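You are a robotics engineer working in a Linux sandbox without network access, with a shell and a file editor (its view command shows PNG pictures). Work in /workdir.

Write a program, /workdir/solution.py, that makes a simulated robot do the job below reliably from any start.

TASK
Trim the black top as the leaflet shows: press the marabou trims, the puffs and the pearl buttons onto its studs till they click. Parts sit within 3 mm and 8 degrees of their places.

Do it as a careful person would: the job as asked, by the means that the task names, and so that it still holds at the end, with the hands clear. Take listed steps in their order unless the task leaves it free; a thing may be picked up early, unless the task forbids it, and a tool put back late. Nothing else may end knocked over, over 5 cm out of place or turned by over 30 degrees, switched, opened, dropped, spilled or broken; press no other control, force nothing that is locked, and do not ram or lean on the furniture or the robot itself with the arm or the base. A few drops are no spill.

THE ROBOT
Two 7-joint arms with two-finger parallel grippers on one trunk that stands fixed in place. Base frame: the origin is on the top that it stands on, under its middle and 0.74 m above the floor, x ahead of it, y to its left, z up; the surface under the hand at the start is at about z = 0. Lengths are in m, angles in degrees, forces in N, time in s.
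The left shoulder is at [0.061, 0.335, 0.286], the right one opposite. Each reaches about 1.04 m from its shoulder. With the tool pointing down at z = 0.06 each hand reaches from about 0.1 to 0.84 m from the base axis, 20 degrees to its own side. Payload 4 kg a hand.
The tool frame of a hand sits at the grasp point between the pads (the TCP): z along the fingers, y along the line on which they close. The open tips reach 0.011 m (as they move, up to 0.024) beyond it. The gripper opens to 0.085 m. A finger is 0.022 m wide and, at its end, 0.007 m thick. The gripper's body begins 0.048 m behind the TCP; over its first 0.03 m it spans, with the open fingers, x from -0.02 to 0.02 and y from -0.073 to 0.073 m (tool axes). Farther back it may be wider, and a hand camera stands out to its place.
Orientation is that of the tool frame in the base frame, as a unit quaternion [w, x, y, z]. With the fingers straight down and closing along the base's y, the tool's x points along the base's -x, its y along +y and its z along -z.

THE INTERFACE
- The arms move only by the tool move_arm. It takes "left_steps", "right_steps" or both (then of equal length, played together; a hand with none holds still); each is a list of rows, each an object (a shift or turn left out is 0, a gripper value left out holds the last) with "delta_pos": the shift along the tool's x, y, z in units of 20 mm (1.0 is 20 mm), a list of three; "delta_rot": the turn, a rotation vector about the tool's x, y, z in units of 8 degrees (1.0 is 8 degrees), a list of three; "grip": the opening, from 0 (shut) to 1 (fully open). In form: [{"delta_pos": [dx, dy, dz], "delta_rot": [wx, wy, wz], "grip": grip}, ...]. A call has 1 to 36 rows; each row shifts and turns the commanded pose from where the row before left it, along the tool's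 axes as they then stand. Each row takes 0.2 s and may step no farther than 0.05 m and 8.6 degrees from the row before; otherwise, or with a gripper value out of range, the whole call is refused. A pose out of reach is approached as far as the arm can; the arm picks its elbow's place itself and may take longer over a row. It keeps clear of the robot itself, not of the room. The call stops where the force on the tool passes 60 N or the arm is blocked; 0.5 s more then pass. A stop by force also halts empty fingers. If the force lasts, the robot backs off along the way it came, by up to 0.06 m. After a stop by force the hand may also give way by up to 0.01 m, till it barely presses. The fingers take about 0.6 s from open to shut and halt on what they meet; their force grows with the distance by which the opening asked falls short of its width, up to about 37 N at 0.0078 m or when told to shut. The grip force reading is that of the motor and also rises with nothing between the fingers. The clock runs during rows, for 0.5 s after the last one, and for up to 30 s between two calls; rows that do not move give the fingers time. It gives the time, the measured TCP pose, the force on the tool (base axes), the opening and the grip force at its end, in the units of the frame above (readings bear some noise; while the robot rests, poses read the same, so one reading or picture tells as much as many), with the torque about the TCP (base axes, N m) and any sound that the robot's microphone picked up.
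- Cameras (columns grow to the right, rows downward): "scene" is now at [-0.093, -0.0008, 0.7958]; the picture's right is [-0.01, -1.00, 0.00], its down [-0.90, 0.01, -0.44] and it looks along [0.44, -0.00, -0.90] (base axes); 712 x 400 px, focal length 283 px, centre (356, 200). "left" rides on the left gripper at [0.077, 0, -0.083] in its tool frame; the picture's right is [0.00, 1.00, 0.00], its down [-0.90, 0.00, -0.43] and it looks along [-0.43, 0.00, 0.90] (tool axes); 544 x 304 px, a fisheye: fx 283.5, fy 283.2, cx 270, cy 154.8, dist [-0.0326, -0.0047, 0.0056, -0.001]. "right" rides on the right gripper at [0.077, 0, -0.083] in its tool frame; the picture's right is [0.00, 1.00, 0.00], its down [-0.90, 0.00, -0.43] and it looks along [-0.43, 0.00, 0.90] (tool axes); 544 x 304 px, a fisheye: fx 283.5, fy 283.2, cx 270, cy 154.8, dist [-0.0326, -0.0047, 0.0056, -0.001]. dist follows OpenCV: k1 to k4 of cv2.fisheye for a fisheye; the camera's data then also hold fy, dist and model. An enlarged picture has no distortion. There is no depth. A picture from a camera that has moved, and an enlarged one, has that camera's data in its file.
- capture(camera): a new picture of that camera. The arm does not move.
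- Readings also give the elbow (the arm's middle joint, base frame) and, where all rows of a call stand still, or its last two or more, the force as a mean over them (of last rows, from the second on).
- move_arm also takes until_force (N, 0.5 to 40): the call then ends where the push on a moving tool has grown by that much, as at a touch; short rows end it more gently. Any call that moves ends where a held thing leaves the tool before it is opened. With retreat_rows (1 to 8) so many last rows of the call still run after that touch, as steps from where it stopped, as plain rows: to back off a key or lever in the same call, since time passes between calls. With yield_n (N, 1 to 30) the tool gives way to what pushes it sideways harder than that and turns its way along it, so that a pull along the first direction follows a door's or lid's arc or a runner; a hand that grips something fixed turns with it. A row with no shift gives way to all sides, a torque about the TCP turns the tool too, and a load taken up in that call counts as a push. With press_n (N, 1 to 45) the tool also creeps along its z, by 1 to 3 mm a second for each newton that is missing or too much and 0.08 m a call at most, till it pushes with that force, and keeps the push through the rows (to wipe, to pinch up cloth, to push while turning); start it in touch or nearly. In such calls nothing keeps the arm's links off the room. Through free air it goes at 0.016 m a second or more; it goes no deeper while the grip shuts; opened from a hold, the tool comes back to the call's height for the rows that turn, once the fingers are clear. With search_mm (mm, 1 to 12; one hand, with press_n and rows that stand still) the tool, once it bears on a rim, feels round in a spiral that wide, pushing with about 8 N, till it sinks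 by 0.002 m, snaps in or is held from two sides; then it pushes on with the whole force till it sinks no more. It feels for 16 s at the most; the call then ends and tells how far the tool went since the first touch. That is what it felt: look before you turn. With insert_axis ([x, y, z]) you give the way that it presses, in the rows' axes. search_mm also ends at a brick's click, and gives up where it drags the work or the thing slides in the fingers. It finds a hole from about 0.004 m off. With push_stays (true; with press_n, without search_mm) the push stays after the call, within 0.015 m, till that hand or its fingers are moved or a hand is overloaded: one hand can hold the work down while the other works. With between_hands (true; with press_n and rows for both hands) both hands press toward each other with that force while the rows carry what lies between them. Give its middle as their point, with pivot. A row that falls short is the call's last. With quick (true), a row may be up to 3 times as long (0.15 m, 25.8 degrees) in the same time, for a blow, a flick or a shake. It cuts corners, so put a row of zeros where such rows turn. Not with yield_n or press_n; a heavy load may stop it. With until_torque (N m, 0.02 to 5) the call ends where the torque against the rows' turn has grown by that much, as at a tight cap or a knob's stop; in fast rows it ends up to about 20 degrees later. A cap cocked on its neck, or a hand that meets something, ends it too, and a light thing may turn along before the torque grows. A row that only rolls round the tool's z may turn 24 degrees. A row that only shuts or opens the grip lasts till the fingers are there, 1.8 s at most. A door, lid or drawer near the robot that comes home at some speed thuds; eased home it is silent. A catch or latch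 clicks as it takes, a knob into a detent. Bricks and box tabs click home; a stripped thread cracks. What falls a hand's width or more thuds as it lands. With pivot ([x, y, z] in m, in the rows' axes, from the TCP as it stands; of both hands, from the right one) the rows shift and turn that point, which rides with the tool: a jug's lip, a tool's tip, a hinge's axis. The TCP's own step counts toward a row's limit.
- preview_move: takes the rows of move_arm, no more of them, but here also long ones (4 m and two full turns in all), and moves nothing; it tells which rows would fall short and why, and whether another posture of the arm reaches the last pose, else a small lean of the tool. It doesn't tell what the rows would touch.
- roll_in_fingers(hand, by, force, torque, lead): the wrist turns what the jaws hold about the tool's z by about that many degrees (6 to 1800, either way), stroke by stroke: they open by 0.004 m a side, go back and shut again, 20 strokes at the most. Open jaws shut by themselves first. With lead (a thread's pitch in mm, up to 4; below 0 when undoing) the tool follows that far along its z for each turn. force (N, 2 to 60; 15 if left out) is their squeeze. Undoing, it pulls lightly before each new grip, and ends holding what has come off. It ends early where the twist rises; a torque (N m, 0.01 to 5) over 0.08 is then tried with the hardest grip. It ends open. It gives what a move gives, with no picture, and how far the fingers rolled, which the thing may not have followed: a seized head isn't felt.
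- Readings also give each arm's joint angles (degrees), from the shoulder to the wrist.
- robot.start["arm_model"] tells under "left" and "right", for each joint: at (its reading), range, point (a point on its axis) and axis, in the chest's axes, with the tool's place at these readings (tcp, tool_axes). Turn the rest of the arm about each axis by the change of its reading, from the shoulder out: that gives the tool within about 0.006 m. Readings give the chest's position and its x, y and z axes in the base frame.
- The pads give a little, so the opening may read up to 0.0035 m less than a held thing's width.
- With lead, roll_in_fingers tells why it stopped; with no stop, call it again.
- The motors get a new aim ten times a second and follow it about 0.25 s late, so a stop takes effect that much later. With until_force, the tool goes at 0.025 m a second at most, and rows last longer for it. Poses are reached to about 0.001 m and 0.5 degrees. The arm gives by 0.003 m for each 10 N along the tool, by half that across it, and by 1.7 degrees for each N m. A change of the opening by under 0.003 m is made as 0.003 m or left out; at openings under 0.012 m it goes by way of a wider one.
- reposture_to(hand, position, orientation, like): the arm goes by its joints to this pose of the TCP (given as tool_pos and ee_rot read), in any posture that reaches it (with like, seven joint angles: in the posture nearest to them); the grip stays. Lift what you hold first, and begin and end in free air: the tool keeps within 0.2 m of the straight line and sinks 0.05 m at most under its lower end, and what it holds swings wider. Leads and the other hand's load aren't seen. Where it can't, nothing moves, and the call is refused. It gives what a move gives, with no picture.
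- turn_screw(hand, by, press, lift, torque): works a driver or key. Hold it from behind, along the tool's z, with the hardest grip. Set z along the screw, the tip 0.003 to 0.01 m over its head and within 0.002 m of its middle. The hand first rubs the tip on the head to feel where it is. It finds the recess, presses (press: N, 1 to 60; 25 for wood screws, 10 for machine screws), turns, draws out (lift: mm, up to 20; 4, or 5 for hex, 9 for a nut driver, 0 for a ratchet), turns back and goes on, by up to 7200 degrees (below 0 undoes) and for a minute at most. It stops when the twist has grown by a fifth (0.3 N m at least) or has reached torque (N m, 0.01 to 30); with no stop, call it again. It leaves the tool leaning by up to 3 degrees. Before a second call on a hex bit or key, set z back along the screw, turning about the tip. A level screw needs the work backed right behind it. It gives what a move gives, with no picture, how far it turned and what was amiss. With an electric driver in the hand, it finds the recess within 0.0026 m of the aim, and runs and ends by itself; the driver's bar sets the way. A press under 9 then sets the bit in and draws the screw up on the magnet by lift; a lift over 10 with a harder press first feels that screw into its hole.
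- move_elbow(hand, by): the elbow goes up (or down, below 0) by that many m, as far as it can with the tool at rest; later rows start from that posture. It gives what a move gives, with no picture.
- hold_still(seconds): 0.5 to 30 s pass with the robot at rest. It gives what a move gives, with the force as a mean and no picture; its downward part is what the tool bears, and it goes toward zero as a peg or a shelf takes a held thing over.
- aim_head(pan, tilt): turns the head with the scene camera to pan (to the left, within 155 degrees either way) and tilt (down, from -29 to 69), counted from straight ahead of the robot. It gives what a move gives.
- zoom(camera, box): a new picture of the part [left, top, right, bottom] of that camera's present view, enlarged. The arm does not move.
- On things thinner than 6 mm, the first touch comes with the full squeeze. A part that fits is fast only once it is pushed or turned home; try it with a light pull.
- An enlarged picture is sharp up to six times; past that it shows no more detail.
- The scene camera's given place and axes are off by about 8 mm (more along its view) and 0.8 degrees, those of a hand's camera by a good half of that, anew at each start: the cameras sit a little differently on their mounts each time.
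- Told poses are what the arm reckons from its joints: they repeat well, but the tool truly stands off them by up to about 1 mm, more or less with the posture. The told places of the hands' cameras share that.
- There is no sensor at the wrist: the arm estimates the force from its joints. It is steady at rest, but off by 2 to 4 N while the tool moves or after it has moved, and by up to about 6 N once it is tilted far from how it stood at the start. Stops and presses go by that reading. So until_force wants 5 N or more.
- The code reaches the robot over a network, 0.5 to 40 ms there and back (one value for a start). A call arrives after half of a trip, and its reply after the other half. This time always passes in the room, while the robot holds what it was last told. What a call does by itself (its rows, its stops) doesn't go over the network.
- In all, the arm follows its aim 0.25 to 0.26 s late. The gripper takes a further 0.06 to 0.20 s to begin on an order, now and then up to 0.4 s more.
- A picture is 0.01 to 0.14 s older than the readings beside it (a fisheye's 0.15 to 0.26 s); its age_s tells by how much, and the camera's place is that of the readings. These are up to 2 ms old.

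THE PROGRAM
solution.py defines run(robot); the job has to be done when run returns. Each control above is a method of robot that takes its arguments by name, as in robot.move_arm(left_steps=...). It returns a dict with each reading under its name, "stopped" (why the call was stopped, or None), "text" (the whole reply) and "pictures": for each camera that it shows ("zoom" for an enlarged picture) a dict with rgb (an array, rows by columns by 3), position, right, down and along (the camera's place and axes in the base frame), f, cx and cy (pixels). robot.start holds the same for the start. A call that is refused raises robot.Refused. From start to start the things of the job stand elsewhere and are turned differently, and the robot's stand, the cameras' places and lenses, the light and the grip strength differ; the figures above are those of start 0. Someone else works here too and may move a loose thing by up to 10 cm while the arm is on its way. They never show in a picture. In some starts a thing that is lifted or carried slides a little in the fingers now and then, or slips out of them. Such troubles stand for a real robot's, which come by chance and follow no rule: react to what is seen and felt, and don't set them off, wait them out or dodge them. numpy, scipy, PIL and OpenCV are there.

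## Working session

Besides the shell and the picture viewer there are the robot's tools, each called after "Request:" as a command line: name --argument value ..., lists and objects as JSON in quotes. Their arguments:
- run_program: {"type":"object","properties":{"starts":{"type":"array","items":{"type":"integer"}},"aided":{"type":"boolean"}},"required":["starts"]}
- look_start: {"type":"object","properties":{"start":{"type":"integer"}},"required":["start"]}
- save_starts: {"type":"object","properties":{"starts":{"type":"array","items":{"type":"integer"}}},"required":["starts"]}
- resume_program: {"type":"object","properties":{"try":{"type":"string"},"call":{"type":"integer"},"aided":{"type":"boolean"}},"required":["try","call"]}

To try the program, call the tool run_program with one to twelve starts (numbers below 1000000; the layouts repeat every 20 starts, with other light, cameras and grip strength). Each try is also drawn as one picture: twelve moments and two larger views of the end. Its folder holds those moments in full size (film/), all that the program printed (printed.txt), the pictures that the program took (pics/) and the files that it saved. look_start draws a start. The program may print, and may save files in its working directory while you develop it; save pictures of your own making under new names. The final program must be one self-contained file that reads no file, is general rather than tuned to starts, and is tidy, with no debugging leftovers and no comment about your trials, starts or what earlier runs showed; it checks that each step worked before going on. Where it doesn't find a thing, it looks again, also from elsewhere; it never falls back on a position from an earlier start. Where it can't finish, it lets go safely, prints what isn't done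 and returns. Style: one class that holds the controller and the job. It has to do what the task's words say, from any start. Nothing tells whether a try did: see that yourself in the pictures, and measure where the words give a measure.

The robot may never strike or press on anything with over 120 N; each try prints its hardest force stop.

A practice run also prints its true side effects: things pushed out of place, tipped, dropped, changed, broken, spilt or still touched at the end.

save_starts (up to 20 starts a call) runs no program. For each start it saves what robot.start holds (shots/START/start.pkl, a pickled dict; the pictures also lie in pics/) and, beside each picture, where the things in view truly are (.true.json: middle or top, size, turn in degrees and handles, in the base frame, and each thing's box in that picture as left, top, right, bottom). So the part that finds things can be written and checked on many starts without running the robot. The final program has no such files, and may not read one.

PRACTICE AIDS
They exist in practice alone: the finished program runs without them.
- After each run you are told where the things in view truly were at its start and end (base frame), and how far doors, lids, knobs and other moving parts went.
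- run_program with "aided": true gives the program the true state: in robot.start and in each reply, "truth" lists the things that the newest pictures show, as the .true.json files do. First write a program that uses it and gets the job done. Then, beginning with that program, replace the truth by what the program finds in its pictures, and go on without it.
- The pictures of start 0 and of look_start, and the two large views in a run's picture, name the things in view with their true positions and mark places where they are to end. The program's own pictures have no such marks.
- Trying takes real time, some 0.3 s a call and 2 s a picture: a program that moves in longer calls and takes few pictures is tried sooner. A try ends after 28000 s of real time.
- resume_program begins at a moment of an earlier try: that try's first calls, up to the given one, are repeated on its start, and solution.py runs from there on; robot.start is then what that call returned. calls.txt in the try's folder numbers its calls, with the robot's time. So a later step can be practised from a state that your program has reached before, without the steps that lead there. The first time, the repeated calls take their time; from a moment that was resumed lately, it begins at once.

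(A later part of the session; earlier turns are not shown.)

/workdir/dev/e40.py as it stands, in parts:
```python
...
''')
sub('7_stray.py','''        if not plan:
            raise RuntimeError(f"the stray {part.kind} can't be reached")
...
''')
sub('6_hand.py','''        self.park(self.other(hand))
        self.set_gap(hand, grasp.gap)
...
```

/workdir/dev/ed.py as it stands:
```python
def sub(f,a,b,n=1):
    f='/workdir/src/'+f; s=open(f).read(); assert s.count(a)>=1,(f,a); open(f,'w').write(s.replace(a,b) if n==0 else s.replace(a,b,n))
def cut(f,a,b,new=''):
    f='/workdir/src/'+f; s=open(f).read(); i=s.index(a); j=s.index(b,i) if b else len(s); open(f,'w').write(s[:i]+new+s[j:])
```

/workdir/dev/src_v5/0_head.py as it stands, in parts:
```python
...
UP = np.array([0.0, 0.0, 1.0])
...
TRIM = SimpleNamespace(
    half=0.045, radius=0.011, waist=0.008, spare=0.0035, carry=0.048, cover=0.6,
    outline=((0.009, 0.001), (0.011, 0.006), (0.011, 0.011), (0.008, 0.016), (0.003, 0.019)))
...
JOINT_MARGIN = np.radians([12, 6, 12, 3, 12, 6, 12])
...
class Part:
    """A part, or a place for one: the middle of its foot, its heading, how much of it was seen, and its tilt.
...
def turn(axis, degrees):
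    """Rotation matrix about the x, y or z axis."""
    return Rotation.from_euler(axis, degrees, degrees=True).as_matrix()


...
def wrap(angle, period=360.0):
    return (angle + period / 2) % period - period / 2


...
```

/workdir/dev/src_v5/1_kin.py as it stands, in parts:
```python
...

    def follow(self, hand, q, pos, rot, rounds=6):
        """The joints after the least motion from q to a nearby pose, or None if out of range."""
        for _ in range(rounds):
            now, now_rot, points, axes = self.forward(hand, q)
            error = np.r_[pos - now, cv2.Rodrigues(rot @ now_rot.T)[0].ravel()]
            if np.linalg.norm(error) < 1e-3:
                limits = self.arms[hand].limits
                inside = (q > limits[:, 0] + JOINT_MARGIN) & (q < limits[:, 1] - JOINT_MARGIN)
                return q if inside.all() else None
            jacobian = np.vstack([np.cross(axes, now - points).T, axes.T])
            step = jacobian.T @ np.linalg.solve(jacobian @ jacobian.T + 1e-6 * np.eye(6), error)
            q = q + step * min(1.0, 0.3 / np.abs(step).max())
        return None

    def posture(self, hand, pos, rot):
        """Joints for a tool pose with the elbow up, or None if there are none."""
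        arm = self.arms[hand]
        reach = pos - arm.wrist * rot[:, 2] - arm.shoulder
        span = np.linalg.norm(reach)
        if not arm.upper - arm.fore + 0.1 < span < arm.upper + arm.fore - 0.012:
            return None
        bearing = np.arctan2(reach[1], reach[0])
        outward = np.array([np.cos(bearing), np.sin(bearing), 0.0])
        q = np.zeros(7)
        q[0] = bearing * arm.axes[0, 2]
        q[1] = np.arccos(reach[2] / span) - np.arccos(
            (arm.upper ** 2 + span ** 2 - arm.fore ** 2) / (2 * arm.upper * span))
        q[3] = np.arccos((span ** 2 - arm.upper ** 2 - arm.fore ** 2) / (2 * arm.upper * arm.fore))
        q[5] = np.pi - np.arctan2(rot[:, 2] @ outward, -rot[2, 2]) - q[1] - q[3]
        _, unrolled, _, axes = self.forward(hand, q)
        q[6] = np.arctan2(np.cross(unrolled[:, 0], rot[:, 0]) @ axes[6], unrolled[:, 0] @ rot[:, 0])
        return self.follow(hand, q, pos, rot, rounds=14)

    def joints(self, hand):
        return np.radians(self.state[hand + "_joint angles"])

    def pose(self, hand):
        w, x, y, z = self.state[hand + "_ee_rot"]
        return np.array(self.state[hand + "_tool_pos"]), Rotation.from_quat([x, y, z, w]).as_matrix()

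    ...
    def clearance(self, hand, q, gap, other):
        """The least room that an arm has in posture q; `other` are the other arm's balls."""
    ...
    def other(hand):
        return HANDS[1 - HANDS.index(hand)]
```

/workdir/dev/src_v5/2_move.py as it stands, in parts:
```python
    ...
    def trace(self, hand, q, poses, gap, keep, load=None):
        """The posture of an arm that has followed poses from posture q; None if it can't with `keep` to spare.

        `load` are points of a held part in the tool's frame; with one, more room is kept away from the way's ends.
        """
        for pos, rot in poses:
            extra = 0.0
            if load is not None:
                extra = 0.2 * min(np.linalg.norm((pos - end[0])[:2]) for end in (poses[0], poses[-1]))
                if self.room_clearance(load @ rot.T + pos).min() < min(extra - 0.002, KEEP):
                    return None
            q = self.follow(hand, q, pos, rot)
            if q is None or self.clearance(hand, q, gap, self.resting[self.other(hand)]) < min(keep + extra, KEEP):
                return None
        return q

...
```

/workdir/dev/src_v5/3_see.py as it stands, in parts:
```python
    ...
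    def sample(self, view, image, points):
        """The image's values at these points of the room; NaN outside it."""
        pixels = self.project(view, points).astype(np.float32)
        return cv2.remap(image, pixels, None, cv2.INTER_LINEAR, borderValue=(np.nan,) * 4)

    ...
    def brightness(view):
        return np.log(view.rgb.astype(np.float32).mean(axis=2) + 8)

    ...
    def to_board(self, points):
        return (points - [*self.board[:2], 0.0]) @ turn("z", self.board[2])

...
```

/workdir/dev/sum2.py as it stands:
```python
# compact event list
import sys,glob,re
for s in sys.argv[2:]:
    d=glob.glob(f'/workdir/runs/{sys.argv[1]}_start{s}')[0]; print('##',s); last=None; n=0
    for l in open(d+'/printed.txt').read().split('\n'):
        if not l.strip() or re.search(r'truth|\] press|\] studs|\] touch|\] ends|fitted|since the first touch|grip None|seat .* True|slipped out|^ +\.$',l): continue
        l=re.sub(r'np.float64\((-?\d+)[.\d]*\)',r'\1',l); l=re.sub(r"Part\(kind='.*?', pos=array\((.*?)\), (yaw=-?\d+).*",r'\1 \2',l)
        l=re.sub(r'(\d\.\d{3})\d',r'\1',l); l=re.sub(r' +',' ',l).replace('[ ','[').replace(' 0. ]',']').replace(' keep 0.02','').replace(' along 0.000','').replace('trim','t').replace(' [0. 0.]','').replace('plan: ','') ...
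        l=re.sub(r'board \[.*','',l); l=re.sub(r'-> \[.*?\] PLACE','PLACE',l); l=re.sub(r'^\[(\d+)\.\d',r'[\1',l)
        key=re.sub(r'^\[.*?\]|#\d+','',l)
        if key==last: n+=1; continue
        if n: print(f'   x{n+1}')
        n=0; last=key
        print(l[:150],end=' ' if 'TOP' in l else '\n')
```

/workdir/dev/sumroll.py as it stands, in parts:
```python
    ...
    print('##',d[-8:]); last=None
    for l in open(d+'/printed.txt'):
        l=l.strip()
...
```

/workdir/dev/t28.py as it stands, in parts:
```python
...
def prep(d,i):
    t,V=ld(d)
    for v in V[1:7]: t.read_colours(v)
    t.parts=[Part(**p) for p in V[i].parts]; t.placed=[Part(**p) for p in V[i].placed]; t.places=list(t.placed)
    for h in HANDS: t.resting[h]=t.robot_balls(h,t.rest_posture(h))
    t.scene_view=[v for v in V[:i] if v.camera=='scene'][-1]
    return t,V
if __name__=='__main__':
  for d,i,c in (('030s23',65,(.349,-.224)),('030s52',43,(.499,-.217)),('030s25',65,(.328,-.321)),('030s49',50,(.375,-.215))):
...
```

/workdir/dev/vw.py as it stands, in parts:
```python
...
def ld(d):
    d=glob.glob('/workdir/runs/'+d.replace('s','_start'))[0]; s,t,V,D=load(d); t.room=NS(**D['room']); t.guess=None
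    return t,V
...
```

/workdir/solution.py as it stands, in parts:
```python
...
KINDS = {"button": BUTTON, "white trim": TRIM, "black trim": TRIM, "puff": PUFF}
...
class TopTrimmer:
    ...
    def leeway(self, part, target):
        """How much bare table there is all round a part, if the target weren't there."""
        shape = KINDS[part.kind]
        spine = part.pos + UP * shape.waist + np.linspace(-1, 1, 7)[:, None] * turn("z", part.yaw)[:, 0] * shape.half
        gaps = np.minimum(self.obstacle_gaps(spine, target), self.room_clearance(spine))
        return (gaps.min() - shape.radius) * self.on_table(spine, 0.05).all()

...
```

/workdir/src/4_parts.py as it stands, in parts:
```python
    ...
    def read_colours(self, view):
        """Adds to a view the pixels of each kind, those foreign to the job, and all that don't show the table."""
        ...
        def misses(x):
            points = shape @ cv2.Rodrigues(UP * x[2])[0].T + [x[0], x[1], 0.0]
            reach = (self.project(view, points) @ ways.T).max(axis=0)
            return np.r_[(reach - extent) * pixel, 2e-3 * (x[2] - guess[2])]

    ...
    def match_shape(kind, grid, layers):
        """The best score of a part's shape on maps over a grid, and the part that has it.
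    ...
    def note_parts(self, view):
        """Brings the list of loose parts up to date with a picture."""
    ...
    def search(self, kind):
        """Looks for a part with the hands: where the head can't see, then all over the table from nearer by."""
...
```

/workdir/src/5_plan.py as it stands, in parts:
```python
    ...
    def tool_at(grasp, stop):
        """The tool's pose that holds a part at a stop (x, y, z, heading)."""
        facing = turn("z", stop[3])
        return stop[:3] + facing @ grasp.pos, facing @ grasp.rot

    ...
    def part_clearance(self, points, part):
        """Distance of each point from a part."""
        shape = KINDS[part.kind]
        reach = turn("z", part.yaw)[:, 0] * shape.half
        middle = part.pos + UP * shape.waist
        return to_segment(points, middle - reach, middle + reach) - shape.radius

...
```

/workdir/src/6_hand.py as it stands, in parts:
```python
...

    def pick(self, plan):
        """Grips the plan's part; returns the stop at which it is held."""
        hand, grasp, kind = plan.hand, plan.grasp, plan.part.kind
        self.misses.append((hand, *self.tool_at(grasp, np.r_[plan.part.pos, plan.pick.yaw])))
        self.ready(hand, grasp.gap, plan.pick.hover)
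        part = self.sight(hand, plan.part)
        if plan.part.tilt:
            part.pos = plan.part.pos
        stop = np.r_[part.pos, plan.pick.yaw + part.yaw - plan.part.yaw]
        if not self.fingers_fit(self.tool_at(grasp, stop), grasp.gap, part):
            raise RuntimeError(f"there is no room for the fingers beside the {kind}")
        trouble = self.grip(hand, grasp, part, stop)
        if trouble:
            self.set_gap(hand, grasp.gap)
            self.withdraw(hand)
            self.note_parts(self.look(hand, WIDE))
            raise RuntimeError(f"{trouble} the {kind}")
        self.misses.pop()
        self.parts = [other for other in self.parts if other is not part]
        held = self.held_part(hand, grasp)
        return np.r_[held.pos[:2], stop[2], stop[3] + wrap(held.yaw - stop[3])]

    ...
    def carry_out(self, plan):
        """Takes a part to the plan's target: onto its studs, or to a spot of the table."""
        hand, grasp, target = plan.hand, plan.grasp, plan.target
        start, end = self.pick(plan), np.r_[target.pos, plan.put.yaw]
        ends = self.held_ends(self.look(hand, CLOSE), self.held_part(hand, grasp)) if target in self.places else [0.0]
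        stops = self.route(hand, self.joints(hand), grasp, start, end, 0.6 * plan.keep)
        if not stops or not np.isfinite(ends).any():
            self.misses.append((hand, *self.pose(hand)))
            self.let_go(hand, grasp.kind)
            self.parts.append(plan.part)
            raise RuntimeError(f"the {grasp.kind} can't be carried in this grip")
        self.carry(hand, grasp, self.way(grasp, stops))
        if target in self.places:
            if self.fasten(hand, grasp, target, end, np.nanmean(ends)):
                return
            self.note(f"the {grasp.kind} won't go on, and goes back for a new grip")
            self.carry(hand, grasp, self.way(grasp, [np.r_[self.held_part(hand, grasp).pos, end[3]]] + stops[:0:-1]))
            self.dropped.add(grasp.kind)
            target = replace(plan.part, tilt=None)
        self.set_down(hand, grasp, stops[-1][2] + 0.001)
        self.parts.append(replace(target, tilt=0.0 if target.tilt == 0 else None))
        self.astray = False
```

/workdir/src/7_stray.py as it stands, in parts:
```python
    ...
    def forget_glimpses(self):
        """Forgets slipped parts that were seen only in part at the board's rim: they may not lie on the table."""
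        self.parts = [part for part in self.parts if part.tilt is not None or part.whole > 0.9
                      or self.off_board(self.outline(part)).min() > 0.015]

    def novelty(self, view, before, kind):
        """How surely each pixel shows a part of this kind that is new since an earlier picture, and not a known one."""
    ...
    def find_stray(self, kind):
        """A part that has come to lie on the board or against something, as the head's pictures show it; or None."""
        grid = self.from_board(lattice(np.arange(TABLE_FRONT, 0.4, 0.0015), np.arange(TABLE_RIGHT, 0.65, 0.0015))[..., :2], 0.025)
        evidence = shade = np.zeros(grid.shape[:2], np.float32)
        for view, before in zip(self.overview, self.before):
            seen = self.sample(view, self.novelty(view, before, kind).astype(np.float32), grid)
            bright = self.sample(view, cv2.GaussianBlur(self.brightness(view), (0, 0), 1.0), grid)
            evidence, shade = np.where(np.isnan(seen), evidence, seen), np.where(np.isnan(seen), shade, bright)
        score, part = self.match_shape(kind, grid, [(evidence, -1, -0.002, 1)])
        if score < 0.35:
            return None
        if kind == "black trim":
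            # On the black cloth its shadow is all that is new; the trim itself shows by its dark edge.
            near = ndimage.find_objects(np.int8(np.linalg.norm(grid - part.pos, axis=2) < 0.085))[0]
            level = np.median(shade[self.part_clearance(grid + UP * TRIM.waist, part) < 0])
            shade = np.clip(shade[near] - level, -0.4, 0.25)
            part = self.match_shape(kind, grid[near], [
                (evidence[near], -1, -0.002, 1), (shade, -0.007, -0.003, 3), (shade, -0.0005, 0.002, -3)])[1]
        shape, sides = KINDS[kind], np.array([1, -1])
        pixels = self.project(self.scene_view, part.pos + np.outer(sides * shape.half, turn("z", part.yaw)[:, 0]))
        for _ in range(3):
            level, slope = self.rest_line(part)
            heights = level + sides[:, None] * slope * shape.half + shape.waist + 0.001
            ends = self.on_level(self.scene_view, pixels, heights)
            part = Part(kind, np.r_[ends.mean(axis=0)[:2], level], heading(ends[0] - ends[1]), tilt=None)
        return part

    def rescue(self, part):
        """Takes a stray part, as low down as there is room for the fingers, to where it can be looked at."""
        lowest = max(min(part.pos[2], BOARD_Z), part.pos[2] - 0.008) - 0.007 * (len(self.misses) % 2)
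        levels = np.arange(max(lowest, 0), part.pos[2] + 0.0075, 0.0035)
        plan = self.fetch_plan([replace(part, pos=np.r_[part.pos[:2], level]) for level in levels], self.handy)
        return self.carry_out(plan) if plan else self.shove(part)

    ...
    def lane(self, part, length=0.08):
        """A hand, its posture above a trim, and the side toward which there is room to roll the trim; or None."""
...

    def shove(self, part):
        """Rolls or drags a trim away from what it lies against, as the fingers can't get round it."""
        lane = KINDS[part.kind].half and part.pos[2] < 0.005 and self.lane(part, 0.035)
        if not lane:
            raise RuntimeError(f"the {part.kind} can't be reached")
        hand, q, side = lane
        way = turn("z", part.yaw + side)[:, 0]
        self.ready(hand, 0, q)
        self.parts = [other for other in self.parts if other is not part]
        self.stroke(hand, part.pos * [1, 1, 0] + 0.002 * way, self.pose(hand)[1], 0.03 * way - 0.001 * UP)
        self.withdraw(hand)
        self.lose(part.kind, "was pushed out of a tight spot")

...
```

```bash
cd /workdir/dev; cat > t34.py <<'E'
# accuracy of find_stray over logged runs
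from t28 import *
import re
from multiprocessing import Pool
def one(d):
    txt=open(d+'/printed.txt').read(); name=d.split('/')[-1].replace('_start','s'); out=[]; seen=[]
    ev=re.findall(r'stray #(\d+) (%s) score [\d.]+ Part'%KIND,txt)
    if not ev: return out
    t,V=ld(name)
    for v in V[1:7]: t.read_colours(v)
    for i,kind in ev:
        i=int(i); t.parts=[Part(**p) for p in V[i-1].parts]; t.placed=[Part(**p) for p in V[i-1].placed]
        sc=[j for j in range(i) if V[j].camera=='scene']; t.scene_view=V[sc[-1]]
        t.dropped={kind}; t.astray=True; t.overview=[V[j] for j in sc[-3:]]
        first=[j for j in sc if len(V[j].placed)==len(V[i-1].placed) and j>11][:3]; t.before=[V[j] for j in first]
        if [v.rgb.shape for v in t.before]!=[v.rgb.shape for v in t.overview]: continue
        for v in t.overview+t.before: t.read_colours(v)
        for v in t.overview: t.note_parts(v)
        t.forget_glimpses(); p=t.find_stray(kind)
        T=[x for v in t.overview for x in v.truth or [] if kind.split()[-1] in x['name'][-6:] and not any(np.linalg.norm(q.pos[:2]-x['centre'][:2])<.003 for q in t.placed)]
        if not p or not T: continue
        x=min(T,key=lambda x:np.linalg.norm(p.pos[:2]-x['centre'][:2]))
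        if x['centre'] in seen: continue
        seen.append(x['centre']); e=(p.pos[:2]-x['centre'][:2])@turn('z',x['yaw'])[:2,:2]*1000
        out.append(f"{name}#{i} {t.to_board(np.array(x['centre'])).round(3)} tilt {x['tilt']}: along {e[0]:.0f} across {e[1]:.0f} yaw {wrap(p.yaw-x['yaw'],180):.0f} z {p.pos[2]:.3f}")
    return out
KIND=sys.argv[1]
if __name__=='__main__':
    with Pool(2) as p:
        for o in p.imap(one,sorted(glob.glob('/workdir/runs/02[59]_*')+glob.glob('/workdir/runs/03[056]_*'))):
            for l in o: print(l)
E
python3 t34.py 'black trim' > /tmp/a.txt; python3 - <<'E'
from ed import *
cut('7_stray.py','        evidence = shade =','        score, part = self.match_shape(kind, grid, [(evidence','''        maps = np.zeros((*grid.shape[:2], 3), np.float32)
        for view, before in zip(self.overview, self.before):
            seen = self.sample(view, np.dstack([
                self.novelty(view, before, kind), cv2.GaussianBlur(self.brightness(view), (0, 0), 1.0),
                ndimage.binary_erosion(before.masks["black trim"], iterations=3)]).astype(np.float32), grid)
            maps = np.where(np.isnan(seen), maps, seen)
        evidence, shade, cloth = maps.transpose(2, 0, 1)
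''')
sub('7_stray.py','shade = np.clip(shade[near] - level, -0.4, 0.25)','shade = np.clip(shade[near] - level, -0.4, 0.25) * cloth[near]')
E
python3 t34.py 'black trim' > /tmp/b.txt; paste -d'|' /tmp/a.txt <(cut -d: -f2 /tmp/b.txt)
```

```text
025s6#87 [-0.055 -0.185  0.032] tilt 44: along -0 across -2 yaw 0 z 0.021| along 1 across 1 yaw 3 z 0.021
030s25#205 [-0.038 -0.143  0.036] tilt 41: along -1 across 1 yaw 0 z 0.026| along 1 across 0 yaw 0 z 0.026
030s27#127 [-0.058 -0.189  0.029] tilt 0: along 1 across 1 yaw -1 z 0.021| along 4 across -2 yaw -1 z 0.021
030s27#172 [ 0.078 -0.399  0.018] tilt 11: along -8 across 4 yaw 0 z 0.000| along -13 across -0 yaw 0 z 0.000
030s40#208 [-0.094 -0.175  0.03 ] tilt 2: along 1 across 2 yaw 4 z 0.021| along 0 across 0 yaw 1 z 0.021
030s54#237 [-0.093 -0.141  0.031] tilt 0: along 2 across 2 yaw -0 z 0.021| along -1 across 2 yaw -3 z 0.021
035s25#159 [-0.047  0.026  0.034] tilt 54: along 6 across -2 yaw -5 z 0.021| along -0 across -2 yaw 4 z 0.021
035s25#180 [-0.096 -0.041  0.032] tilt 135: along 6 across 23 yaw 0 z 0.021| along 1 across 23 yaw -3 z 0.021
035s25#188 [-0.096 -0.04   0.032] tilt 135: along 6 across -3 yaw -3 z 0.021| along 0 across 23 yaw -3 z 0.021
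035s25#225 [-0.056 -0.222  0.021] tilt 16: along 7 across -5 yaw 1 z 0.017| along 10 across 0 yaw 1 z 0.017
035s25#233 [-0.055 -0.22   0.021] tilt 17: along 8 across -6 yaw 1 z 0.018| along 10 across -0 yaw 0 z 0.018
035s25#240 [-0.055 -0.219  0.021] tilt 17: along 7 across -6 yaw 2 z 0.018| along 9 across 0 yaw 1 z 0.018
035s25#247 [-0.055 -0.218  0.021] tilt 17: along 5 across -5 yaw 2 z 0.018| along 8 across 2 yaw 2 z 0.018
035s40#186 [-0.024 -0.102  0.038] tilt 12: along 0 across -0 yaw 1 z 0.029| along 0 across -0 yaw 1 z 0.029
035s40#207 [-0.065 -0.177  0.03 ] tilt 2: along -0 across 1 yaw 3 z 0.021| along 4 across -1 yaw -0 z 0.021
035s49#132 [-0.049 -0.16   0.031] tilt 180: along -1 across 2 yaw 2 z 0.021| along 1 across 1 yaw -1 z 0.021
035s52#161 [-0.065 -0.15   0.03 ] tilt 2: along 0 across 1 yaw -0 z 0.021| along -1 across 0 yaw -0 z 0.021
035s54#173 [-0.151  0.114  0.01 ] tilt 135: along -6 across -3 yaw 6 z 0.000| along -1 across -0 yaw 0 z 0.000
036s22#279 [-0.155  0.072  0.02 ] tilt 15: along 2 across -5 yaw -3 z 0.000| along -4 across -2 yaw -0 z 0.000
036s24#72 [-0.157  0.148  0.01 ] tilt 0: along 1 across 4 yaw 5 z 0.000| along -0 across -1 yaw -1 z 0.000
036s24#149 [-0.156  0.083  0.01 ] tilt 0: along 2 across 1 yaw 1 z 0.000| along 1 across 0 yaw 1 z 0.000
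036s26#208 [-0.137 -0.118  0.03 ] tilt 90: along -1 across -5 yaw 6 z 0.021| along 8 across -32 yaw -1 z 0.000
036s26#236 [-0.151 -0.125  0.012] tilt 27: along -5 across -2 yaw 1 z 0.000| along -0 across -3 yaw 1 z 0.000
036s28#93 [-0.152 -0.098  0.015] tilt 67: along 3 across -5 yaw -0 z 0.000| along 2 across 1 yaw -0 z 0.000
036s35#85 [-0.147 -0.109  0.025] tilt 13: along -3 across -14 yaw 2 z 0.000| along 2 across -8 yaw 5 z 0.000
036s35#93 [-0.149 -0.109  0.024] tilt 11: along -4 across -12 yaw 9 z 0.000| along 0 across -9 yaw 6 z 0.000
036s35#117 [-0.151  0.104  0.01 ] tilt 0: along 6 across -23 yaw 0 z 0.000| along -2 across 0 yaw 0 z 0.000
036s54#94 [-0.153 -0.044  0.01 ] tilt 0: along 4 across 4 yaw 4 z 0.000| along 1 across -1 yaw 1 z 0.000
036s54#118 [-0.152  0.095  0.01 ] tilt 0: along 15 across -22 yaw -1 z 0.000| along -0 across 1 yaw -1 z 0.000
036s54#195 [-0.155  0.112  0.029] tilt 0: along -2 across 6 yaw -3 z 0.000| along -0 across -0 yaw -1 z 0.000
```

```bash
cd /workdir/dev; cat > t35.py <<'E'
from t28 import *
ims=[]
for name,i in (('035s25',188),('036s26',208),('035s25',159)):
    t,V=ld(name); kind='black trim'
    for v in V[1:7]: t.read_colours(v)
    t.parts=[Part(**p) for p in V[i-1].parts]; t.placed=[Part(**p) for p in V[i-1].placed]
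    sc=[j for j in range(i) if V[j].camera=='scene']; t.scene_view=V[sc[-1]]
    t.dropped={kind}; t.astray=True; t.overview=[V[j] for j in sc[-3:]]
    first=[j for j in sc if len(V[j].placed)==len(V[i-1].placed) and j>11][:3]; t.before=[V[j] for j in first]
    for v in t.overview+t.before: t.read_colours(v)
    for v in t.overview: t.note_parts(v)
    t.forget_glimpses(); ms=t.match_shape; L=[]
    def m2(k,g,l):
        r=ms(k,g,l); L.append((g,l,r)); return r
    t.match_shape=m2; p=t.find_stray(kind)
    g,l,r=L[1]; row=[]
    pic=t.sample(t.overview[2],t.overview[2].rgb.astype('f4'),g); pic=np.clip(np.nan_to_num(pic)/255,0,1)**.5*255
    for im in (pic[...,::-1],np.dstack([l[0][0]*255]*3),np.dstack([(l[1][0]+.4)/.65*255]*3)):
        im=cv2.resize(im.astype('u1'),(450,450))
        for q,c in ((L[0][2][1],(0,0,255)),(r[1],(0,255,0))):
            e=cv2.resize((t.part_clearance(g+UP*.008,q)<0).astype('u1'),(450,450)); cs,_=cv2.findContours(e,0,1); cv2.drawContours(im,cs,-1,c,1)
        row.append(im)
    ims.append(np.hstack(row)); print(name,L[0][2][0],r[0])
cv2.imwrite('/workdir/v/a.png',np.vstack(ims))
E
python3 t35.py
```

```text
035s25 0.97657293 1.0745034
036s26 0.9795256 0.97025865
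035s25 0.9174994 1.1393645
```

View /workdir/v/a.png

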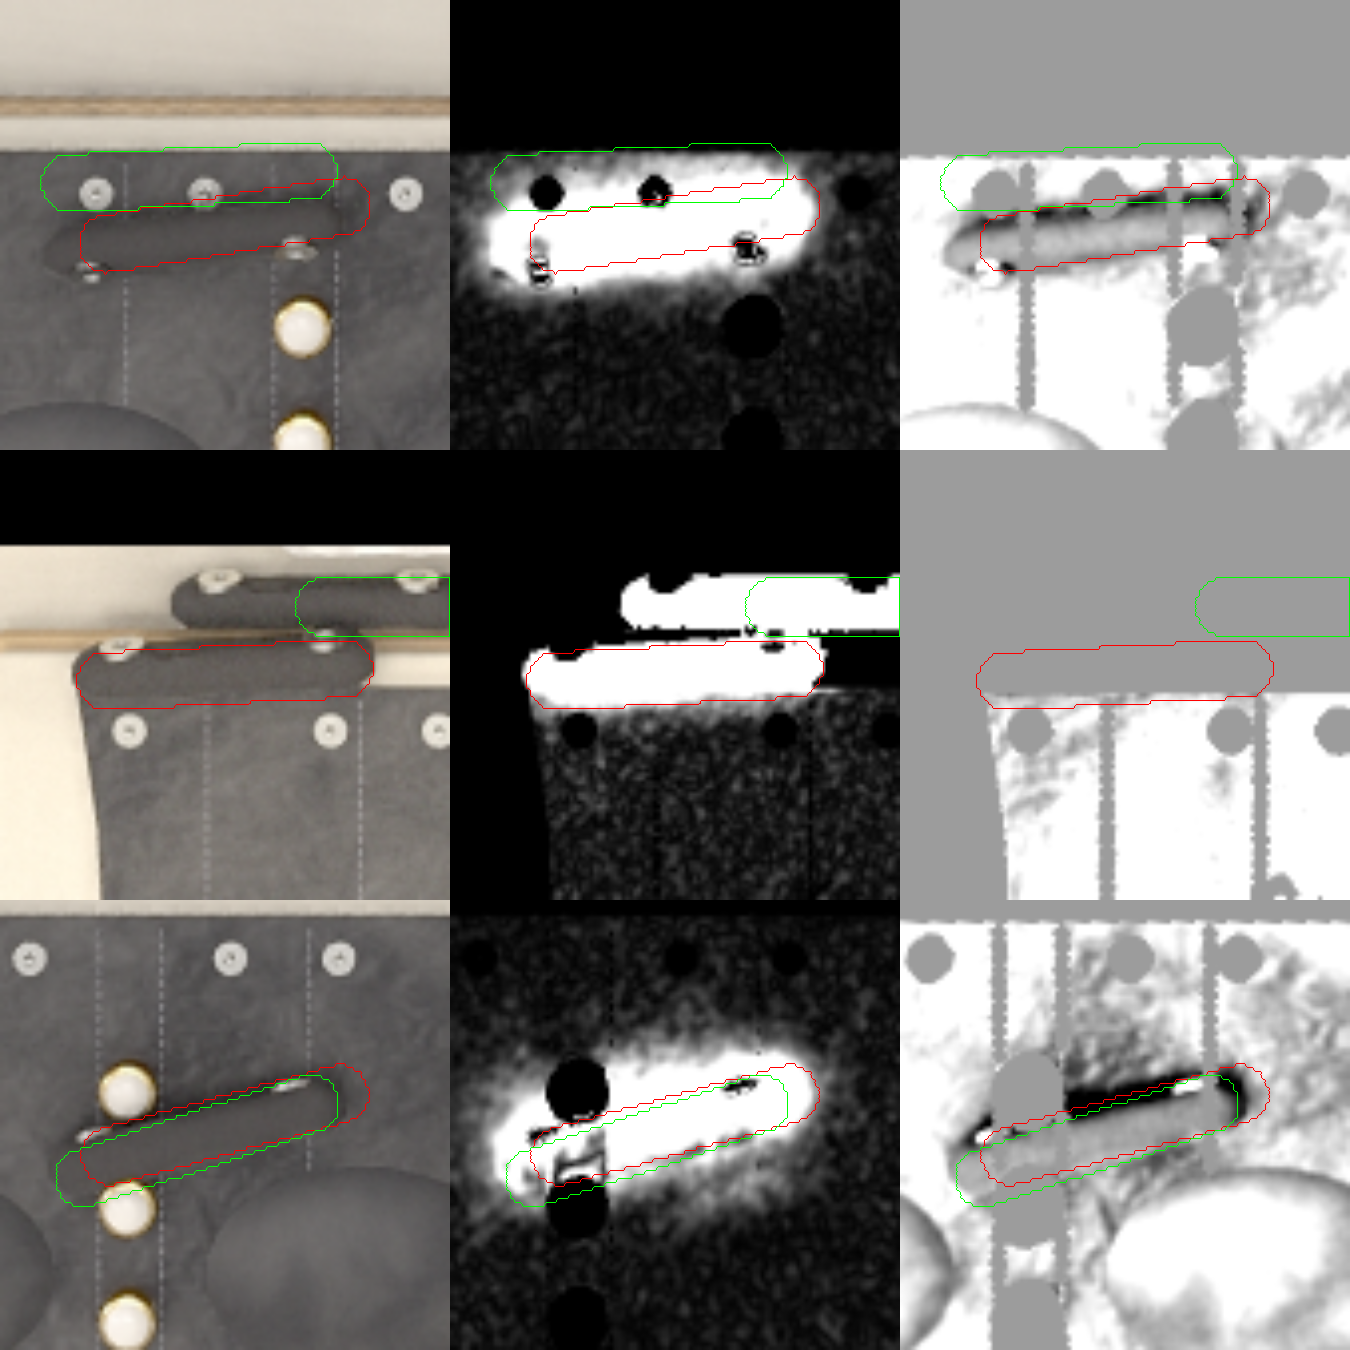

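```bash
cd /workdir/dev; python3 - <<'E'
from ed import *
cut('7_stray.py','        if kind == "black trim":','        shape, sides =','''        if kind == "black trim":
            # On the black cloth its shadow is all that is new; the trim itself shows by its even shade and dark edge.
            outward = self.part_clearance(grid + UP * TRIM.waist, part)
            near = ndimage.find_objects(np.int8(outward < 0.03))[0]
            shade = np.clip(shade - np.median(shade[outward < 0]), -0.4, 0.25)
            part = self.match_shape(kind, grid[near], [
                ((evidence * (outward < 0.015))[near], -1, -0.002, 1),
                ((np.abs(shade - 0.08) * cloth)[near], -0.007, -0.003, -3),
                ((shade * cloth)[near], -0.0005, 0.002, -3)])[1]
''')
E
python3 t34.py 'black trim' > /tmp/c.txt; paste -d'|' /tmp/b.txt <(cut -d: -f2 /tmp/c.txt)
```

```text
025s6#87 [-0.055 -0.185  0.032] tilt 44: along 1 across 1 yaw 3 z 0.021| along 1 across 1 yaw 3 z 0.021
030s25#205 [-0.038 -0.143  0.036] tilt 41: along 1 across 0 yaw 0 z 0.026| along 2 across 1 yaw 3 z 0.026
030s27#127 [-0.058 -0.189  0.029] tilt 0: along 4 across -2 yaw -1 z 0.021| along 4 across -2 yaw -1 z 0.021
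030s27#172 [ 0.078 -0.399  0.018] tilt 11: along -13 across -0 yaw 0 z 0.000| along -13 across -0 yaw 0 z 0.000
030s40#208 [-0.094 -0.175  0.03 ] tilt 2: along 0 across 0 yaw 1 z 0.021| along 0 across 0 yaw 1 z 0.021
030s54#237 [-0.093 -0.141  0.031] tilt 0: along -1 across 2 yaw -3 z 0.021| along 1 across 0 yaw -0 z 0.021
035s25#159 [-0.047  0.026  0.034] tilt 54: along -0 across -2 yaw 4 z 0.021| along -0 across -2 yaw 4 z 0.021
035s25#180 [-0.096 -0.041  0.032] tilt 135: along 1 across 23 yaw -3 z 0.021| along 5 across -1 yaw 0 z 0.021
035s25#188 [-0.096 -0.04   0.032] tilt 135: along 0 across 23 yaw -3 z 0.021| along 4 across -1 yaw 0 z 0.021
035s25#225 [-0.056 -0.222  0.021] tilt 16: along 10 across 0 yaw 1 z 0.017| along 10 across 0 yaw 1 z 0.017
035s25#233 [-0.055 -0.22   0.021] tilt 17: along 10 across -0 yaw 0 z 0.018| along 10 across -0 yaw 0 z 0.018
035s25#240 [-0.055 -0.219  0.021] tilt 17: along 9 across 0 yaw 1 z 0.018| along 9 across 0 yaw 1 z 0.018
035s25#247 [-0.055 -0.218  0.021] tilt 17: along 8 across 2 yaw 2 z 0.018| along 8 across 2 yaw 2 z 0.018
035s40#186 [-0.024 -0.102  0.038] tilt 12: along 0 across -0 yaw 1 z 0.029| along 1 across 1 yaw 1 z 0.029
035s40#207 [-0.065 -0.177  0.03 ] tilt 2: along 4 across -1 yaw -0 z 0.021| along 4 across -1 yaw -0 z 0.021
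035s49#132 [-0.049 -0.16   0.031] tilt 180: along 1 across 1 yaw -1 z 0.021| along 1 across 1 yaw -1 z 0.021
035s52#161 [-0.065 -0.15   0.03 ] tilt 2: along -1 across 0 yaw -0 z 0.021| along -1 across 0 yaw -0 z 0.021
035s54#173 [-0.151  0.114  0.01 ] tilt 135: along -1 across -0 yaw 0 z 0.000| along -1 across -0 yaw 0 z 0.000
036s22#279 [-0.155  0.072  0.02 ] tilt 15: along -4 across -2 yaw -0 z 0.000| along -36 across 3 yaw -2 z 0.000
036s24#72 [-0.157  0.148  0.01 ] tilt 0: along -0 across -1 yaw -1 z 0.000| along -0 across -1 yaw -1 z 0.000
036s24#149 [-0.156  0.083  0.01 ] tilt 0: along 1 across 0 yaw 1 z 0.000| along 1 across 0 yaw 1 z 0.000
036s26#208 [-0.183 -0.045  0.01 ] tilt 180: along 8 across -32 yaw -1 z 0.000| along 2 across -0 yaw 3 z 0.021
036s26#236 [-0.151 -0.125  0.012] tilt 27: along -0 across -3 yaw 1 z 0.000| along -2 across -2 yaw -2 z 0.000
036s28#93 [-0.152 -0.098  0.015] tilt 67: along 2 across 1 yaw -0 z 0.000| along 2 across 1 yaw -0 z 0.000
036s35#85 [-0.147 -0.109  0.025] tilt 13: along 2 across -8 yaw 5 z 0.000| along 2 across -8 yaw 5 z 0.000
036s35#93 [-0.149 -0.109  0.024] tilt 11: along 0 across -9 yaw 6 z 0.000| along 0 across -9 yaw 6 z 0.000
036s35#117 [-0.151  0.104  0.01 ] tilt 0: along -2 across 0 yaw 0 z 0.000| along -2 across 0 yaw 0 z 0.000
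036s54#94 [-0.153 -0.044  0.01 ] tilt 0: along 1 across -1 yaw 1 z 0.000| along 1 across -1 yaw 1 z 0.000
036s54#118 [-0.152  0.095  0.01 ] tilt 0: along -0 across 1 yaw -1 z 0.000| along -0 across 1 yaw -1 z 0.000
036s54#195 [-0.153  0.095  0.01 ] tilt 0: along -0 across -0 yaw -1 z 0.000| along -0 across -0 yaw -1 z 0.000
```

```bash
cd /workdir; python3 dev/sum2.py 036 54 | sed -n '/^\[159/,/^\[422/p' | cut -c1-170; grep -l "can't be carried" runs/0[23]*/printed.txt; cd dev; cat > t36.py <<'E'
from t28 import *
import re
for name in ('036s54','035s54'):
  d=glob.glob('/workdir/runs/'+name.replace('s','_start'))[0]; L=open(d+'/printed.txt').read().split('\n')
  for n,l in enumerate(L):
    if "can't be carried" in l:
        pl=[x for x in L[:n] if 'plan:' in x][-1]; print(pl); i=int(re.search(r'#(\d+)',pl).group(1)); print([x for x in L[n-5:n] if 'ends' in x])
        t,V=prep(name,i+1); v=V[i+1] if V[i+1].camera!='scene' else V[i]; h=v.camera; q=v.joints[h]; print(np.degrees(q).round(1),np.degrees(t.arms[h].limits[:,1]).round(), t.clearance(h,q,.022,t.resting[t.other(h)]))
E
python3 t36.py
```

```text
[159] stray #31 white t score 0.03 None
[159] #31 white t [0.341 0.368] yaw 100 tilt 0.0 PLACE left
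[206] #38 white t [0.243 0.471] yaw 107 tilt 0.0 PLACE left [10. 0.] along -0.002
[226] the white t can't be carried in this grip
[234] #44 white t [0.243 0.471] yaw 107 tilt 0.0 PLACE left [10. 0.] along -0.002
[254] the white t can't be carried in this grip
[262] #50 white t [0.243 0.471] yaw 107 tilt 0.0 PLACE left [10. 0.] along -0.002
[281] the white t can't be carried in this grip
[289] #55 white t [0.243 0.471] yaw 107 tilt 0.0 PLACE left [10. 0.] along -0.002
[308] the white t can't be carried in this grip
[316] #60 white t [0.243 0.471] yaw 107 tilt 0.0 PLACE left [10. 0.] along -0.002
[335] the white t can't be carried in this grip
[343] #65 white t [0.243 0.471] yaw 107 tilt 0.0 PLACE left [10. 0.] along -0.002
[361] the white t can't be carried in this grip
[369] #70 white t [0.243 0.471] yaw 107 tilt 0.0 PLACE left [10. 0.] along -0.002
[380] the white t isn't seen where it lay
[388] #74 white t [0.232 0.467] yaw 113 tilt None -> [0.277 0.53] spot left [-10. 0.] along 0.027
[422] #75 white t [0.132 -0.067] yaw 87 tilt None -> [0.396 0.329] spot left along 0.025
runs/021_start14/printed.txt
runs/035_start54/printed.txt
runs/036_start54/printed.txt
[ 206.3 s] plan: #38 white trim [0.2437 0.4712 0.    ] yaw 107 tilt 0.0 -> [0.3899 0.0498 0.0237] PLACE left [10.  0.] along -0.002 keep 0.02
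['[ 222.1 s] ends [-0.  -1.8]', '[ 224.2 s] ends [ 0.2 -1.8]']
[-62.2  32.4 -14.7 143.1  -6.7   9.9 123.7] [175. 126. 175. 145. 175. 117. 175.] 0.10042444716061139
[ 234.5 s] plan: #44 white trim [0.2437 0.4712 0.    ] yaw 107 tilt 0.0 -> [0.3899 0.0498 0.0237] PLACE left [10.  0.] along -0.002 keep 0.02
['[ 250.1 s] ends [ 0.4 -1.2]', '[ 252.2 s] ends [ 0.4 -1. ]']
[-62.3  32.4 -14.7 143.1  -5.9  10.1 123. ] [175. 126. 175. 145. 175. 117. 175.] 0.10042444716061144
[ 262.2 s] plan: #50 white trim [0.2437 0.4712 0.    ] yaw 107 tilt 0.0 -> [0.3899 0.0498 0.0237] PLACE left [10.  0.] along -0.002 keep 0.02
['[ 279.2 s] ends [ 0.2 -1.2]']
[-62.5  32.2 -15.  143.8  -5.7   8.9 122.6] [175. 126. 175. 145. 175. 117. 175.] 0.10042477635284175
[ 289.1 s] plan: #55 white trim [0.2437 0.4712 0.    ] yaw 107 tilt 0.0 -> [0.3899 0.0498 0.0237] PLACE left [10.  0.] along -0.002 keep 0.02
['[ 306.2 s] ends [-0.2 -2.6]']
[-62.1  32.5 -14.5 143.6  -6.2   9.5 123.1] [175. 126. 175. 145. 175. 117. 175.] 0.10042425528029636
[ 316.0 s] plan: #60 white trim [0.2437 0.4712 0.    ] yaw 107 tilt 0.0 -> [0.3899 0.0498 0.0237] PLACE left [10.  0.] along -0.002 keep 0.02
['[ 332.7 s] ends [-0.4 -2.2]']
[-62.8  32.4 -15.  143.8  -5.9   9.3 122.9] [175. 126. 175. 145. 175. 117. 175.] 0.10042462311069883
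[ 343.0 s] plan: #65 white trim [0.2437 0.4712 0.    ] yaw 107 tilt 0.0 -> [0.3899 0.0498 0.0237] PLACE left [10.  0.] along -0.002 keep 0.02
['[ 359.6 s] ends [-0.6 -3.2]']
[-62.6  32.4 -14.8 144.3  -6.6   8.4 123.7] [175. 126. 175. 145. 175. 117. 175.] 0.100424505429072
[ 929.1 s] plan: #145 white trim [0.2407 0.4709 0.    ] yaw 108 tilt None -> [0.2746 0.5296 0.    ] spot left [10.  0.] along -0.002 keep 0.02
[]
[-66.4  17.8 -17.1 136.4  -6.2  32.  126.8] [175. 126. 175. 145. 175. 117. 175.] 0.10043789847591383
[ 957.1 s] plan: #149 white trim [0.2407 0.4709 0.    ] yaw 108 tilt None -> [0.2746 0.5296 0.    ] spot left [-10.   0.] along 0.002 keep 0.02
[]
[-64.3  17.5 -14.  136.8  -8.3  31.6 -50.3] [175. 126. 175. 145. 175. 117. 175.] 0.08573141862037639
```

```bash
cd /workdir/dev; python3 - <<'E'
from ed import *
sub('1_kin.py','''    def follow(self, hand, q, pos, rot, rounds=6):
        """The joints after the least motion from q to a nearby pose, or None if out of range."""
''','''    def headroom(self, hand, q):
        """How far each joint is from its nearer limit."""
        limits = self.arms[hand].limits
        return np.minimum(q - limits[:, 0], limits[:, 1] - q)

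    def follow(self, hand, q, pos, rot, margin, rounds=6):
        """The joints after the least motion from q to a nearby pose, or None if they don't keep their margin."""
''')
sub('1_kin.py','''                limits = self.arms[hand].limits
                inside = (q > limits[:, 0] + JOINT_MARGIN) & (q < limits[:, 1] - JOINT_MARGIN)
                return q if inside.all() else None
''','''                return q if (self.headroom(hand, q) > margin).all() else None
''')
sub('1_kin.py','return self.follow(hand, q, pos, rot, rounds=14)','return self.follow(hand, q, pos, rot, JOINT_MARGIN, rounds=14)')
sub('2_move.py','''        for pos, rot in poses:
            extra = 0.0
''','''        margin = np.clip(self.headroom(hand, q) - 0.01, JOINT_MARGIN / 6, JOINT_MARGIN)
        for pos, rot in poses:
            extra = 0.0
''')
sub('2_move.py','q = self.follow(hand, q, pos, rot)','q = self.follow(hand, q, pos, rot, margin)')
sub('6_hand.py','''        self.misses.append((hand, *self.tool_at(grasp, np.r_[plan.part.pos, plan.pick.yaw])))
''','''        self.note_miss(plan)
''')
sub('6_hand.py','''    def pick(self, plan):''','''    def note_miss(self, plan):
        """Keeps the plan's grip from being tried again."""
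        self.misses.append((plan.hand, *self.tool_at(plan.grasp, np.r_[plan.part.pos, plan.pick.yaw])))

    def pick(self, plan):''')
sub('6_hand.py','''            self.misses.append((hand, *self.pose(hand)))
''','''            self.note_miss(plan)
''')
E
grep -n "follow(" ../src/*.py; python3 t6.py | grep -c FAIL; python3 t6.py 3 | grep FAIL; cd ..; python3 dev/sum2.py 036 24 28 35 | grep -v -E "PLACE|LIES|stray #" | cut -c1-150 | awk '{k=$0; sub(/^\[[0-9]*\]/,"",k); gsub(/#[0-9]+/,"",k); c[k]++; if(c[k]<=2) print}'
```

```text
../src/1_kin.py:39:    def follow(self, hand, q, pos, rot, margin, rounds=6):
../src/1_kin.py:68:        return self.follow(hand, q, pos, rot, JOINT_MARGIN, rounds=14)
../src/2_move.py:67:            q = self.follow(hand, q, pos, rot, margin)
0
## 24
[100] DROP white t at [0.212 0.144 0.075] gap 0.0
[108] SHOVE [0.215 0.143] 90
[139] TOP 19.0 [148] the white t was pushed out of a tight spot
[231] DROP white t at [0.212 -0.168 0.071] gap 0.0
[244] SHOVE [0.214 -0.170] 93
[275] TOP 18.9 [284] the white t was pushed out of a tight spot
[389] DROP black t at [0.209 0.150 0.073] gap 0.0
[400] #72 black t [0.214 0.147 0.007 ] yaw 96 tilt None -> [0.366 0.320] spot right [35. -20.] along 0.018
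[422] there is no room for the fingers beside the black t
[433] #79 black t [0.214 0.147 0.007 ] yaw 96 tilt None -> [0.366 0.320] spot right [-35. 20.] along -0.018
[458] there is no room for the fingers beside the black t
[471] #86 black t [0.214 0.147 0.003] yaw 96 tilt None -> [0.366 0.320] spot left [-35. 20.] along -0.035 keep 0.008
[504] #93 black t [0.214 0.147 0.003] yaw 96 tilt None -> [0.366 0.320] spot right [35. -20.] along 0.035 keep 0.008
[536] #100 black t [0.214 0.147 0.007 ] yaw 96 tilt None -> [0.366 0.320] spot left [-10. 20.] along 0.026 keep 0.008
[567] #107 black t [0.214 0.147 0.007 ] yaw 96 tilt None -> [0.366 0.320] spot left [-10. 20.] along 0.043 keep 0.008
[599] #114 black t [0.214 0.147 0.007 ] yaw 96 tilt None -> [0.366 0.320] spot left [-17. 20.] along 0.002 keep 0.008
[714] DROP black t at [0.217 -0.009 0.077 ] gap 0.0
[782] #141 black t [0.170 -0.007] yaw 88 tilt None -> [0.367 -0.319] spot right
[804] DROP black t at [0.211 0.083 0.075] gap 0.0
[814] #149 black t [0.212 0.081] yaw 96 tilt None -> [0.366 0.360] spot right [25. -20.] along 0.022
 ! move_arm 845.1 ['stopped in row 19 (right hand): the held thing left the tool; the commanded pose is now the measured one']
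## 28
[100] DROP white t at [0.218 -0.105 0.073] gap 0.0
[179] DROP white t at [0.218 -0.040 0.075] gap 0.0
[191] #42 white t [0.207 -0.042 0.003] yaw 90 tilt None -> [0.326 0.269] spot right [0. -14.] along 0.025
[213] there is no room for the fingers beside the white t
[226] #49 white t [0.208 -0.042 0.003] yaw 90 tilt None -> [0.326 0.269] spot right [10. -14.] along 0.024
[247] there is no room for the fingers beside the white t
[260] #56 white t [0.208 -0.042 0.003] yaw 90 tilt None -> [0.366 0.269] spot right [-10. -14.] along 0.026
[420] DROP black t at [0.22 -0.042 0.075] gap 0.0
[493] DROP black t at [0.219 -0.145 0.075] gap 0.0
[505] #93 black t [0.208 -0.151 0.003] yaw 84 tilt None -> [0.366 -0.330] spot left [10. 14.] along 0.024
[541] #100 black t [0.208 -0.151 0.003] yaw 84 tilt None -> [0.366 -0.330] spot left [10. 14.] along 0.041
[645] #109 black t [0.172 -0.040] yaw 68 tilt None -> [0.326 0.229] spot right
[668] DROP black t at [0.218 0.079 0.076 ] gap 0.0
[677] #117 black t [0.187 0.079] yaw 88 tilt None -> [0.326 0.269] spot left
## 35
[101] DROP white t at [0.210 0.061 0.077] gap 0.0
[108] SHOVE [0.212 0.061] 90
[138] TOP 18.8 [147] the white t was pushed out of a tight spot
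[223] DROP white t at [0.211 -0.175 0.077] gap 0.0
[232] #48 white t [0.180 0.063] yaw 90 tilt None -> [0.366 0.320] spot left
[347] DROP black t at [0.215 0.104 0.074] gap 0.0
[438] DROP black t at [0.217 -0.108 0.075] gap 0.0
[449] #85 black t [0.234 -0.111 0.007 ] yaw 93 tilt None -> [0.367 -0.319] spot left [-10. 20.] along -0.024 keep 0.008
[476] grip the fingers met something on their way round gap 0.031 force 0.9
[479] the fingers met something on their way round the black t
[490] #93 black t [0.229 -0.113 0.007 ] yaw 99 tilt None -> [0.368 -0.359] spot left [-10. 20.] along -0.024 keep 0.008
[535] #94 black t [0.184 0.107] yaw 88 tilt None -> [0.366 0.320] spot left
[739] DROP black t at [0.215 0.101 0.075] gap 0.0
[747] SHOVE [0.238 0.110] 90
[747] the black t can't be reached
[764] SHOVE [0.215 0.100] 90
[792] TOP 18.7 [801] the black t was pushed out of a tight spot
[811] #129 black t [0.185 0.104] yaw 90 tilt None -> [0.366 0.320] spot left
 ! move_arm 830.4 ['stopped in row 6 (left hand): the held thing left the tool; the commanded pose is now the measured one']
[839] #136 black t [0.195 0.118] yaw 93 tilt None -> [0.326 0.280] spot left along 0.025
[856] #140 black t [0.195 0.118] yaw 93 tilt None -> [0.406 0.320] spot left along -0.025
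[879] #144 black t [0.195 0.118] yaw 93 tilt None -> [0.326 0.280] spot right
```

```bash
cd /workdir/dev; python3 - <<'E'
from ed import *
sub('7_stray.py','''        lowest = max(min(''','''        if self.leeway(part, part) < 0.006 and self.way_out(part):
            return self.shove(part)
        lowest = max(min(''')
sub('7_stray.py','''    def shove(self, part):''','''    def way_out(self, part):
        """A short lane for a trim that lies on the table, or None."""
        return self.lane(part, 0.035) if KINDS[part.kind].half and part.pos[2] < 0.005 else None

    def shove(self, part):''')
sub('7_stray.py','''        lane = KINDS[part.kind].half and part.pos[2] < 0.005 and self.lane(part, 0.035)
''','''        lane = self.way_out(part)
''')
E
cd ..; sh dev/build.sh; awk 'length>120{print FILENAME":"FNR": "$0}' src/*.py; python3 -m pyflakes solution.py 2>&1 | head; python3 - <<'E'
import re,ast
s=open('/workdir/solution.py').read()
for n in set(re.findall(r'def (\w+)',s))|set(re.findall(r'^([A-Z_]+)',s,re.M))|set(re.findall(r'self\.(\w+) = ',s)):
    if len(re.findall(r'\b'+n+r'\b',s))<2: print('unused',n)
E
wc solution.py
```

```text
src/2_move.py:95:             vias = [np.r_[q[0], highs[0][1:6], q[6]] * share + q * (1 - share) for q, share in zip((start, goal), shares)]
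src/2_move.py:96:             vias = np.clip(vias + chance.normal(0, 0.2, (2, 7)), limits[:, 0] + JOINT_MARGIN, limits[:, 1] - JOINT_MARGIN)
src/4_parts.py:82:         return [np.array([(sign * x, side * y, z) for x, near, far, z in shape for y in (near, far) for sign in (-1, 1)])
src/4_parts.py:160:                       "black trim": (bright < (0.33 if view.camera == "scene" else 0.25)) & (red < 0.12) & (blue > -0.1),
src/4_parts.py:249:                 middle = self.on_level(view, np.array([(side.start + side.stop) / 2 for side in box[::-1]]), shape.waist)
src/4_parts.py:313:         table = self.from_board(lattice(np.arange(-0.39, 0.37, 0.03), np.arange(-0.57, 0.63, 0.03)).reshape(-1, 3)[:, :2])
src/4_parts.py:314:         table = table[self.on_table(table, 0.01) & (self.room_clearance(table) > 0.012) & (self.off_board(table) > 0.015)]
src/4_parts.py:323:                     done |= np.all([self.shows(view, cells + turn("z", side)[:, 0] * 0.015) for side in (0, 120, 240)], axis=0)
src/5_plan.py:130:                     return SimpleNamespace(hand=hand, grasp=grasp, part=part, target=target, pick=pick, put=put, keep=keep)
src/5_plan.py:146:         spots = spots[(self.room_clearance(spots) > 0.09) & self.on_table(spots, 0.09) & (reach > 0.27) & (reach < 0.65)]
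src/6_hand.py:53:         if part.tilt == 0 and not (np.abs(self.held_ends(self.look(hand, CLOSE), self.held_part(hand, grasp))) < 0.004).any():
src/7_stray.py:7:         bulge = 1 - np.sum(((np.column_stack([local[:, 0], np.abs(local[:, 1])]) - CUP_MIDDLE[:2]) / CUP_HALF[:2]) ** 2, axis=1)
src/7_stray.py:41:         grid = self.from_board(lattice(np.arange(TABLE_FRONT, 0.4, 0.0015), np.arange(TABLE_RIGHT, 0.65, 0.0015))[..., :2], 0.025)
src/7_stray.py:172:         """The area of its colour that a round part explains in these views if it lies so, and where it does that best."""
src/7_stray.py:189:             area += np.nan_to_num(self.sample(view, votes, grid)) * (np.linalg.norm(middle - view.position) / view.f) ** 2
src/7_stray.py:218:         for (lean, counter), hand, sign in itertools.product(KINDS[part.kind].leans, self.nearer_hands(part.pos), (1, -1)):
src/7_stray.py:228:                             and self.trace(hand, pick.q, poses + [drawn_back(pos, rot, HOVER)], grasp.gap, KEEP) is not None):
src/7_stray.py:229:                         return SimpleNamespace(hand=hand, grasp=grasp, part=part, pick=pick, yaw=yaw, swing=lean + counter)
python3.13: No module named pyflakes
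unused run
unused __init__
 1709 10730 93006 solution.py
```

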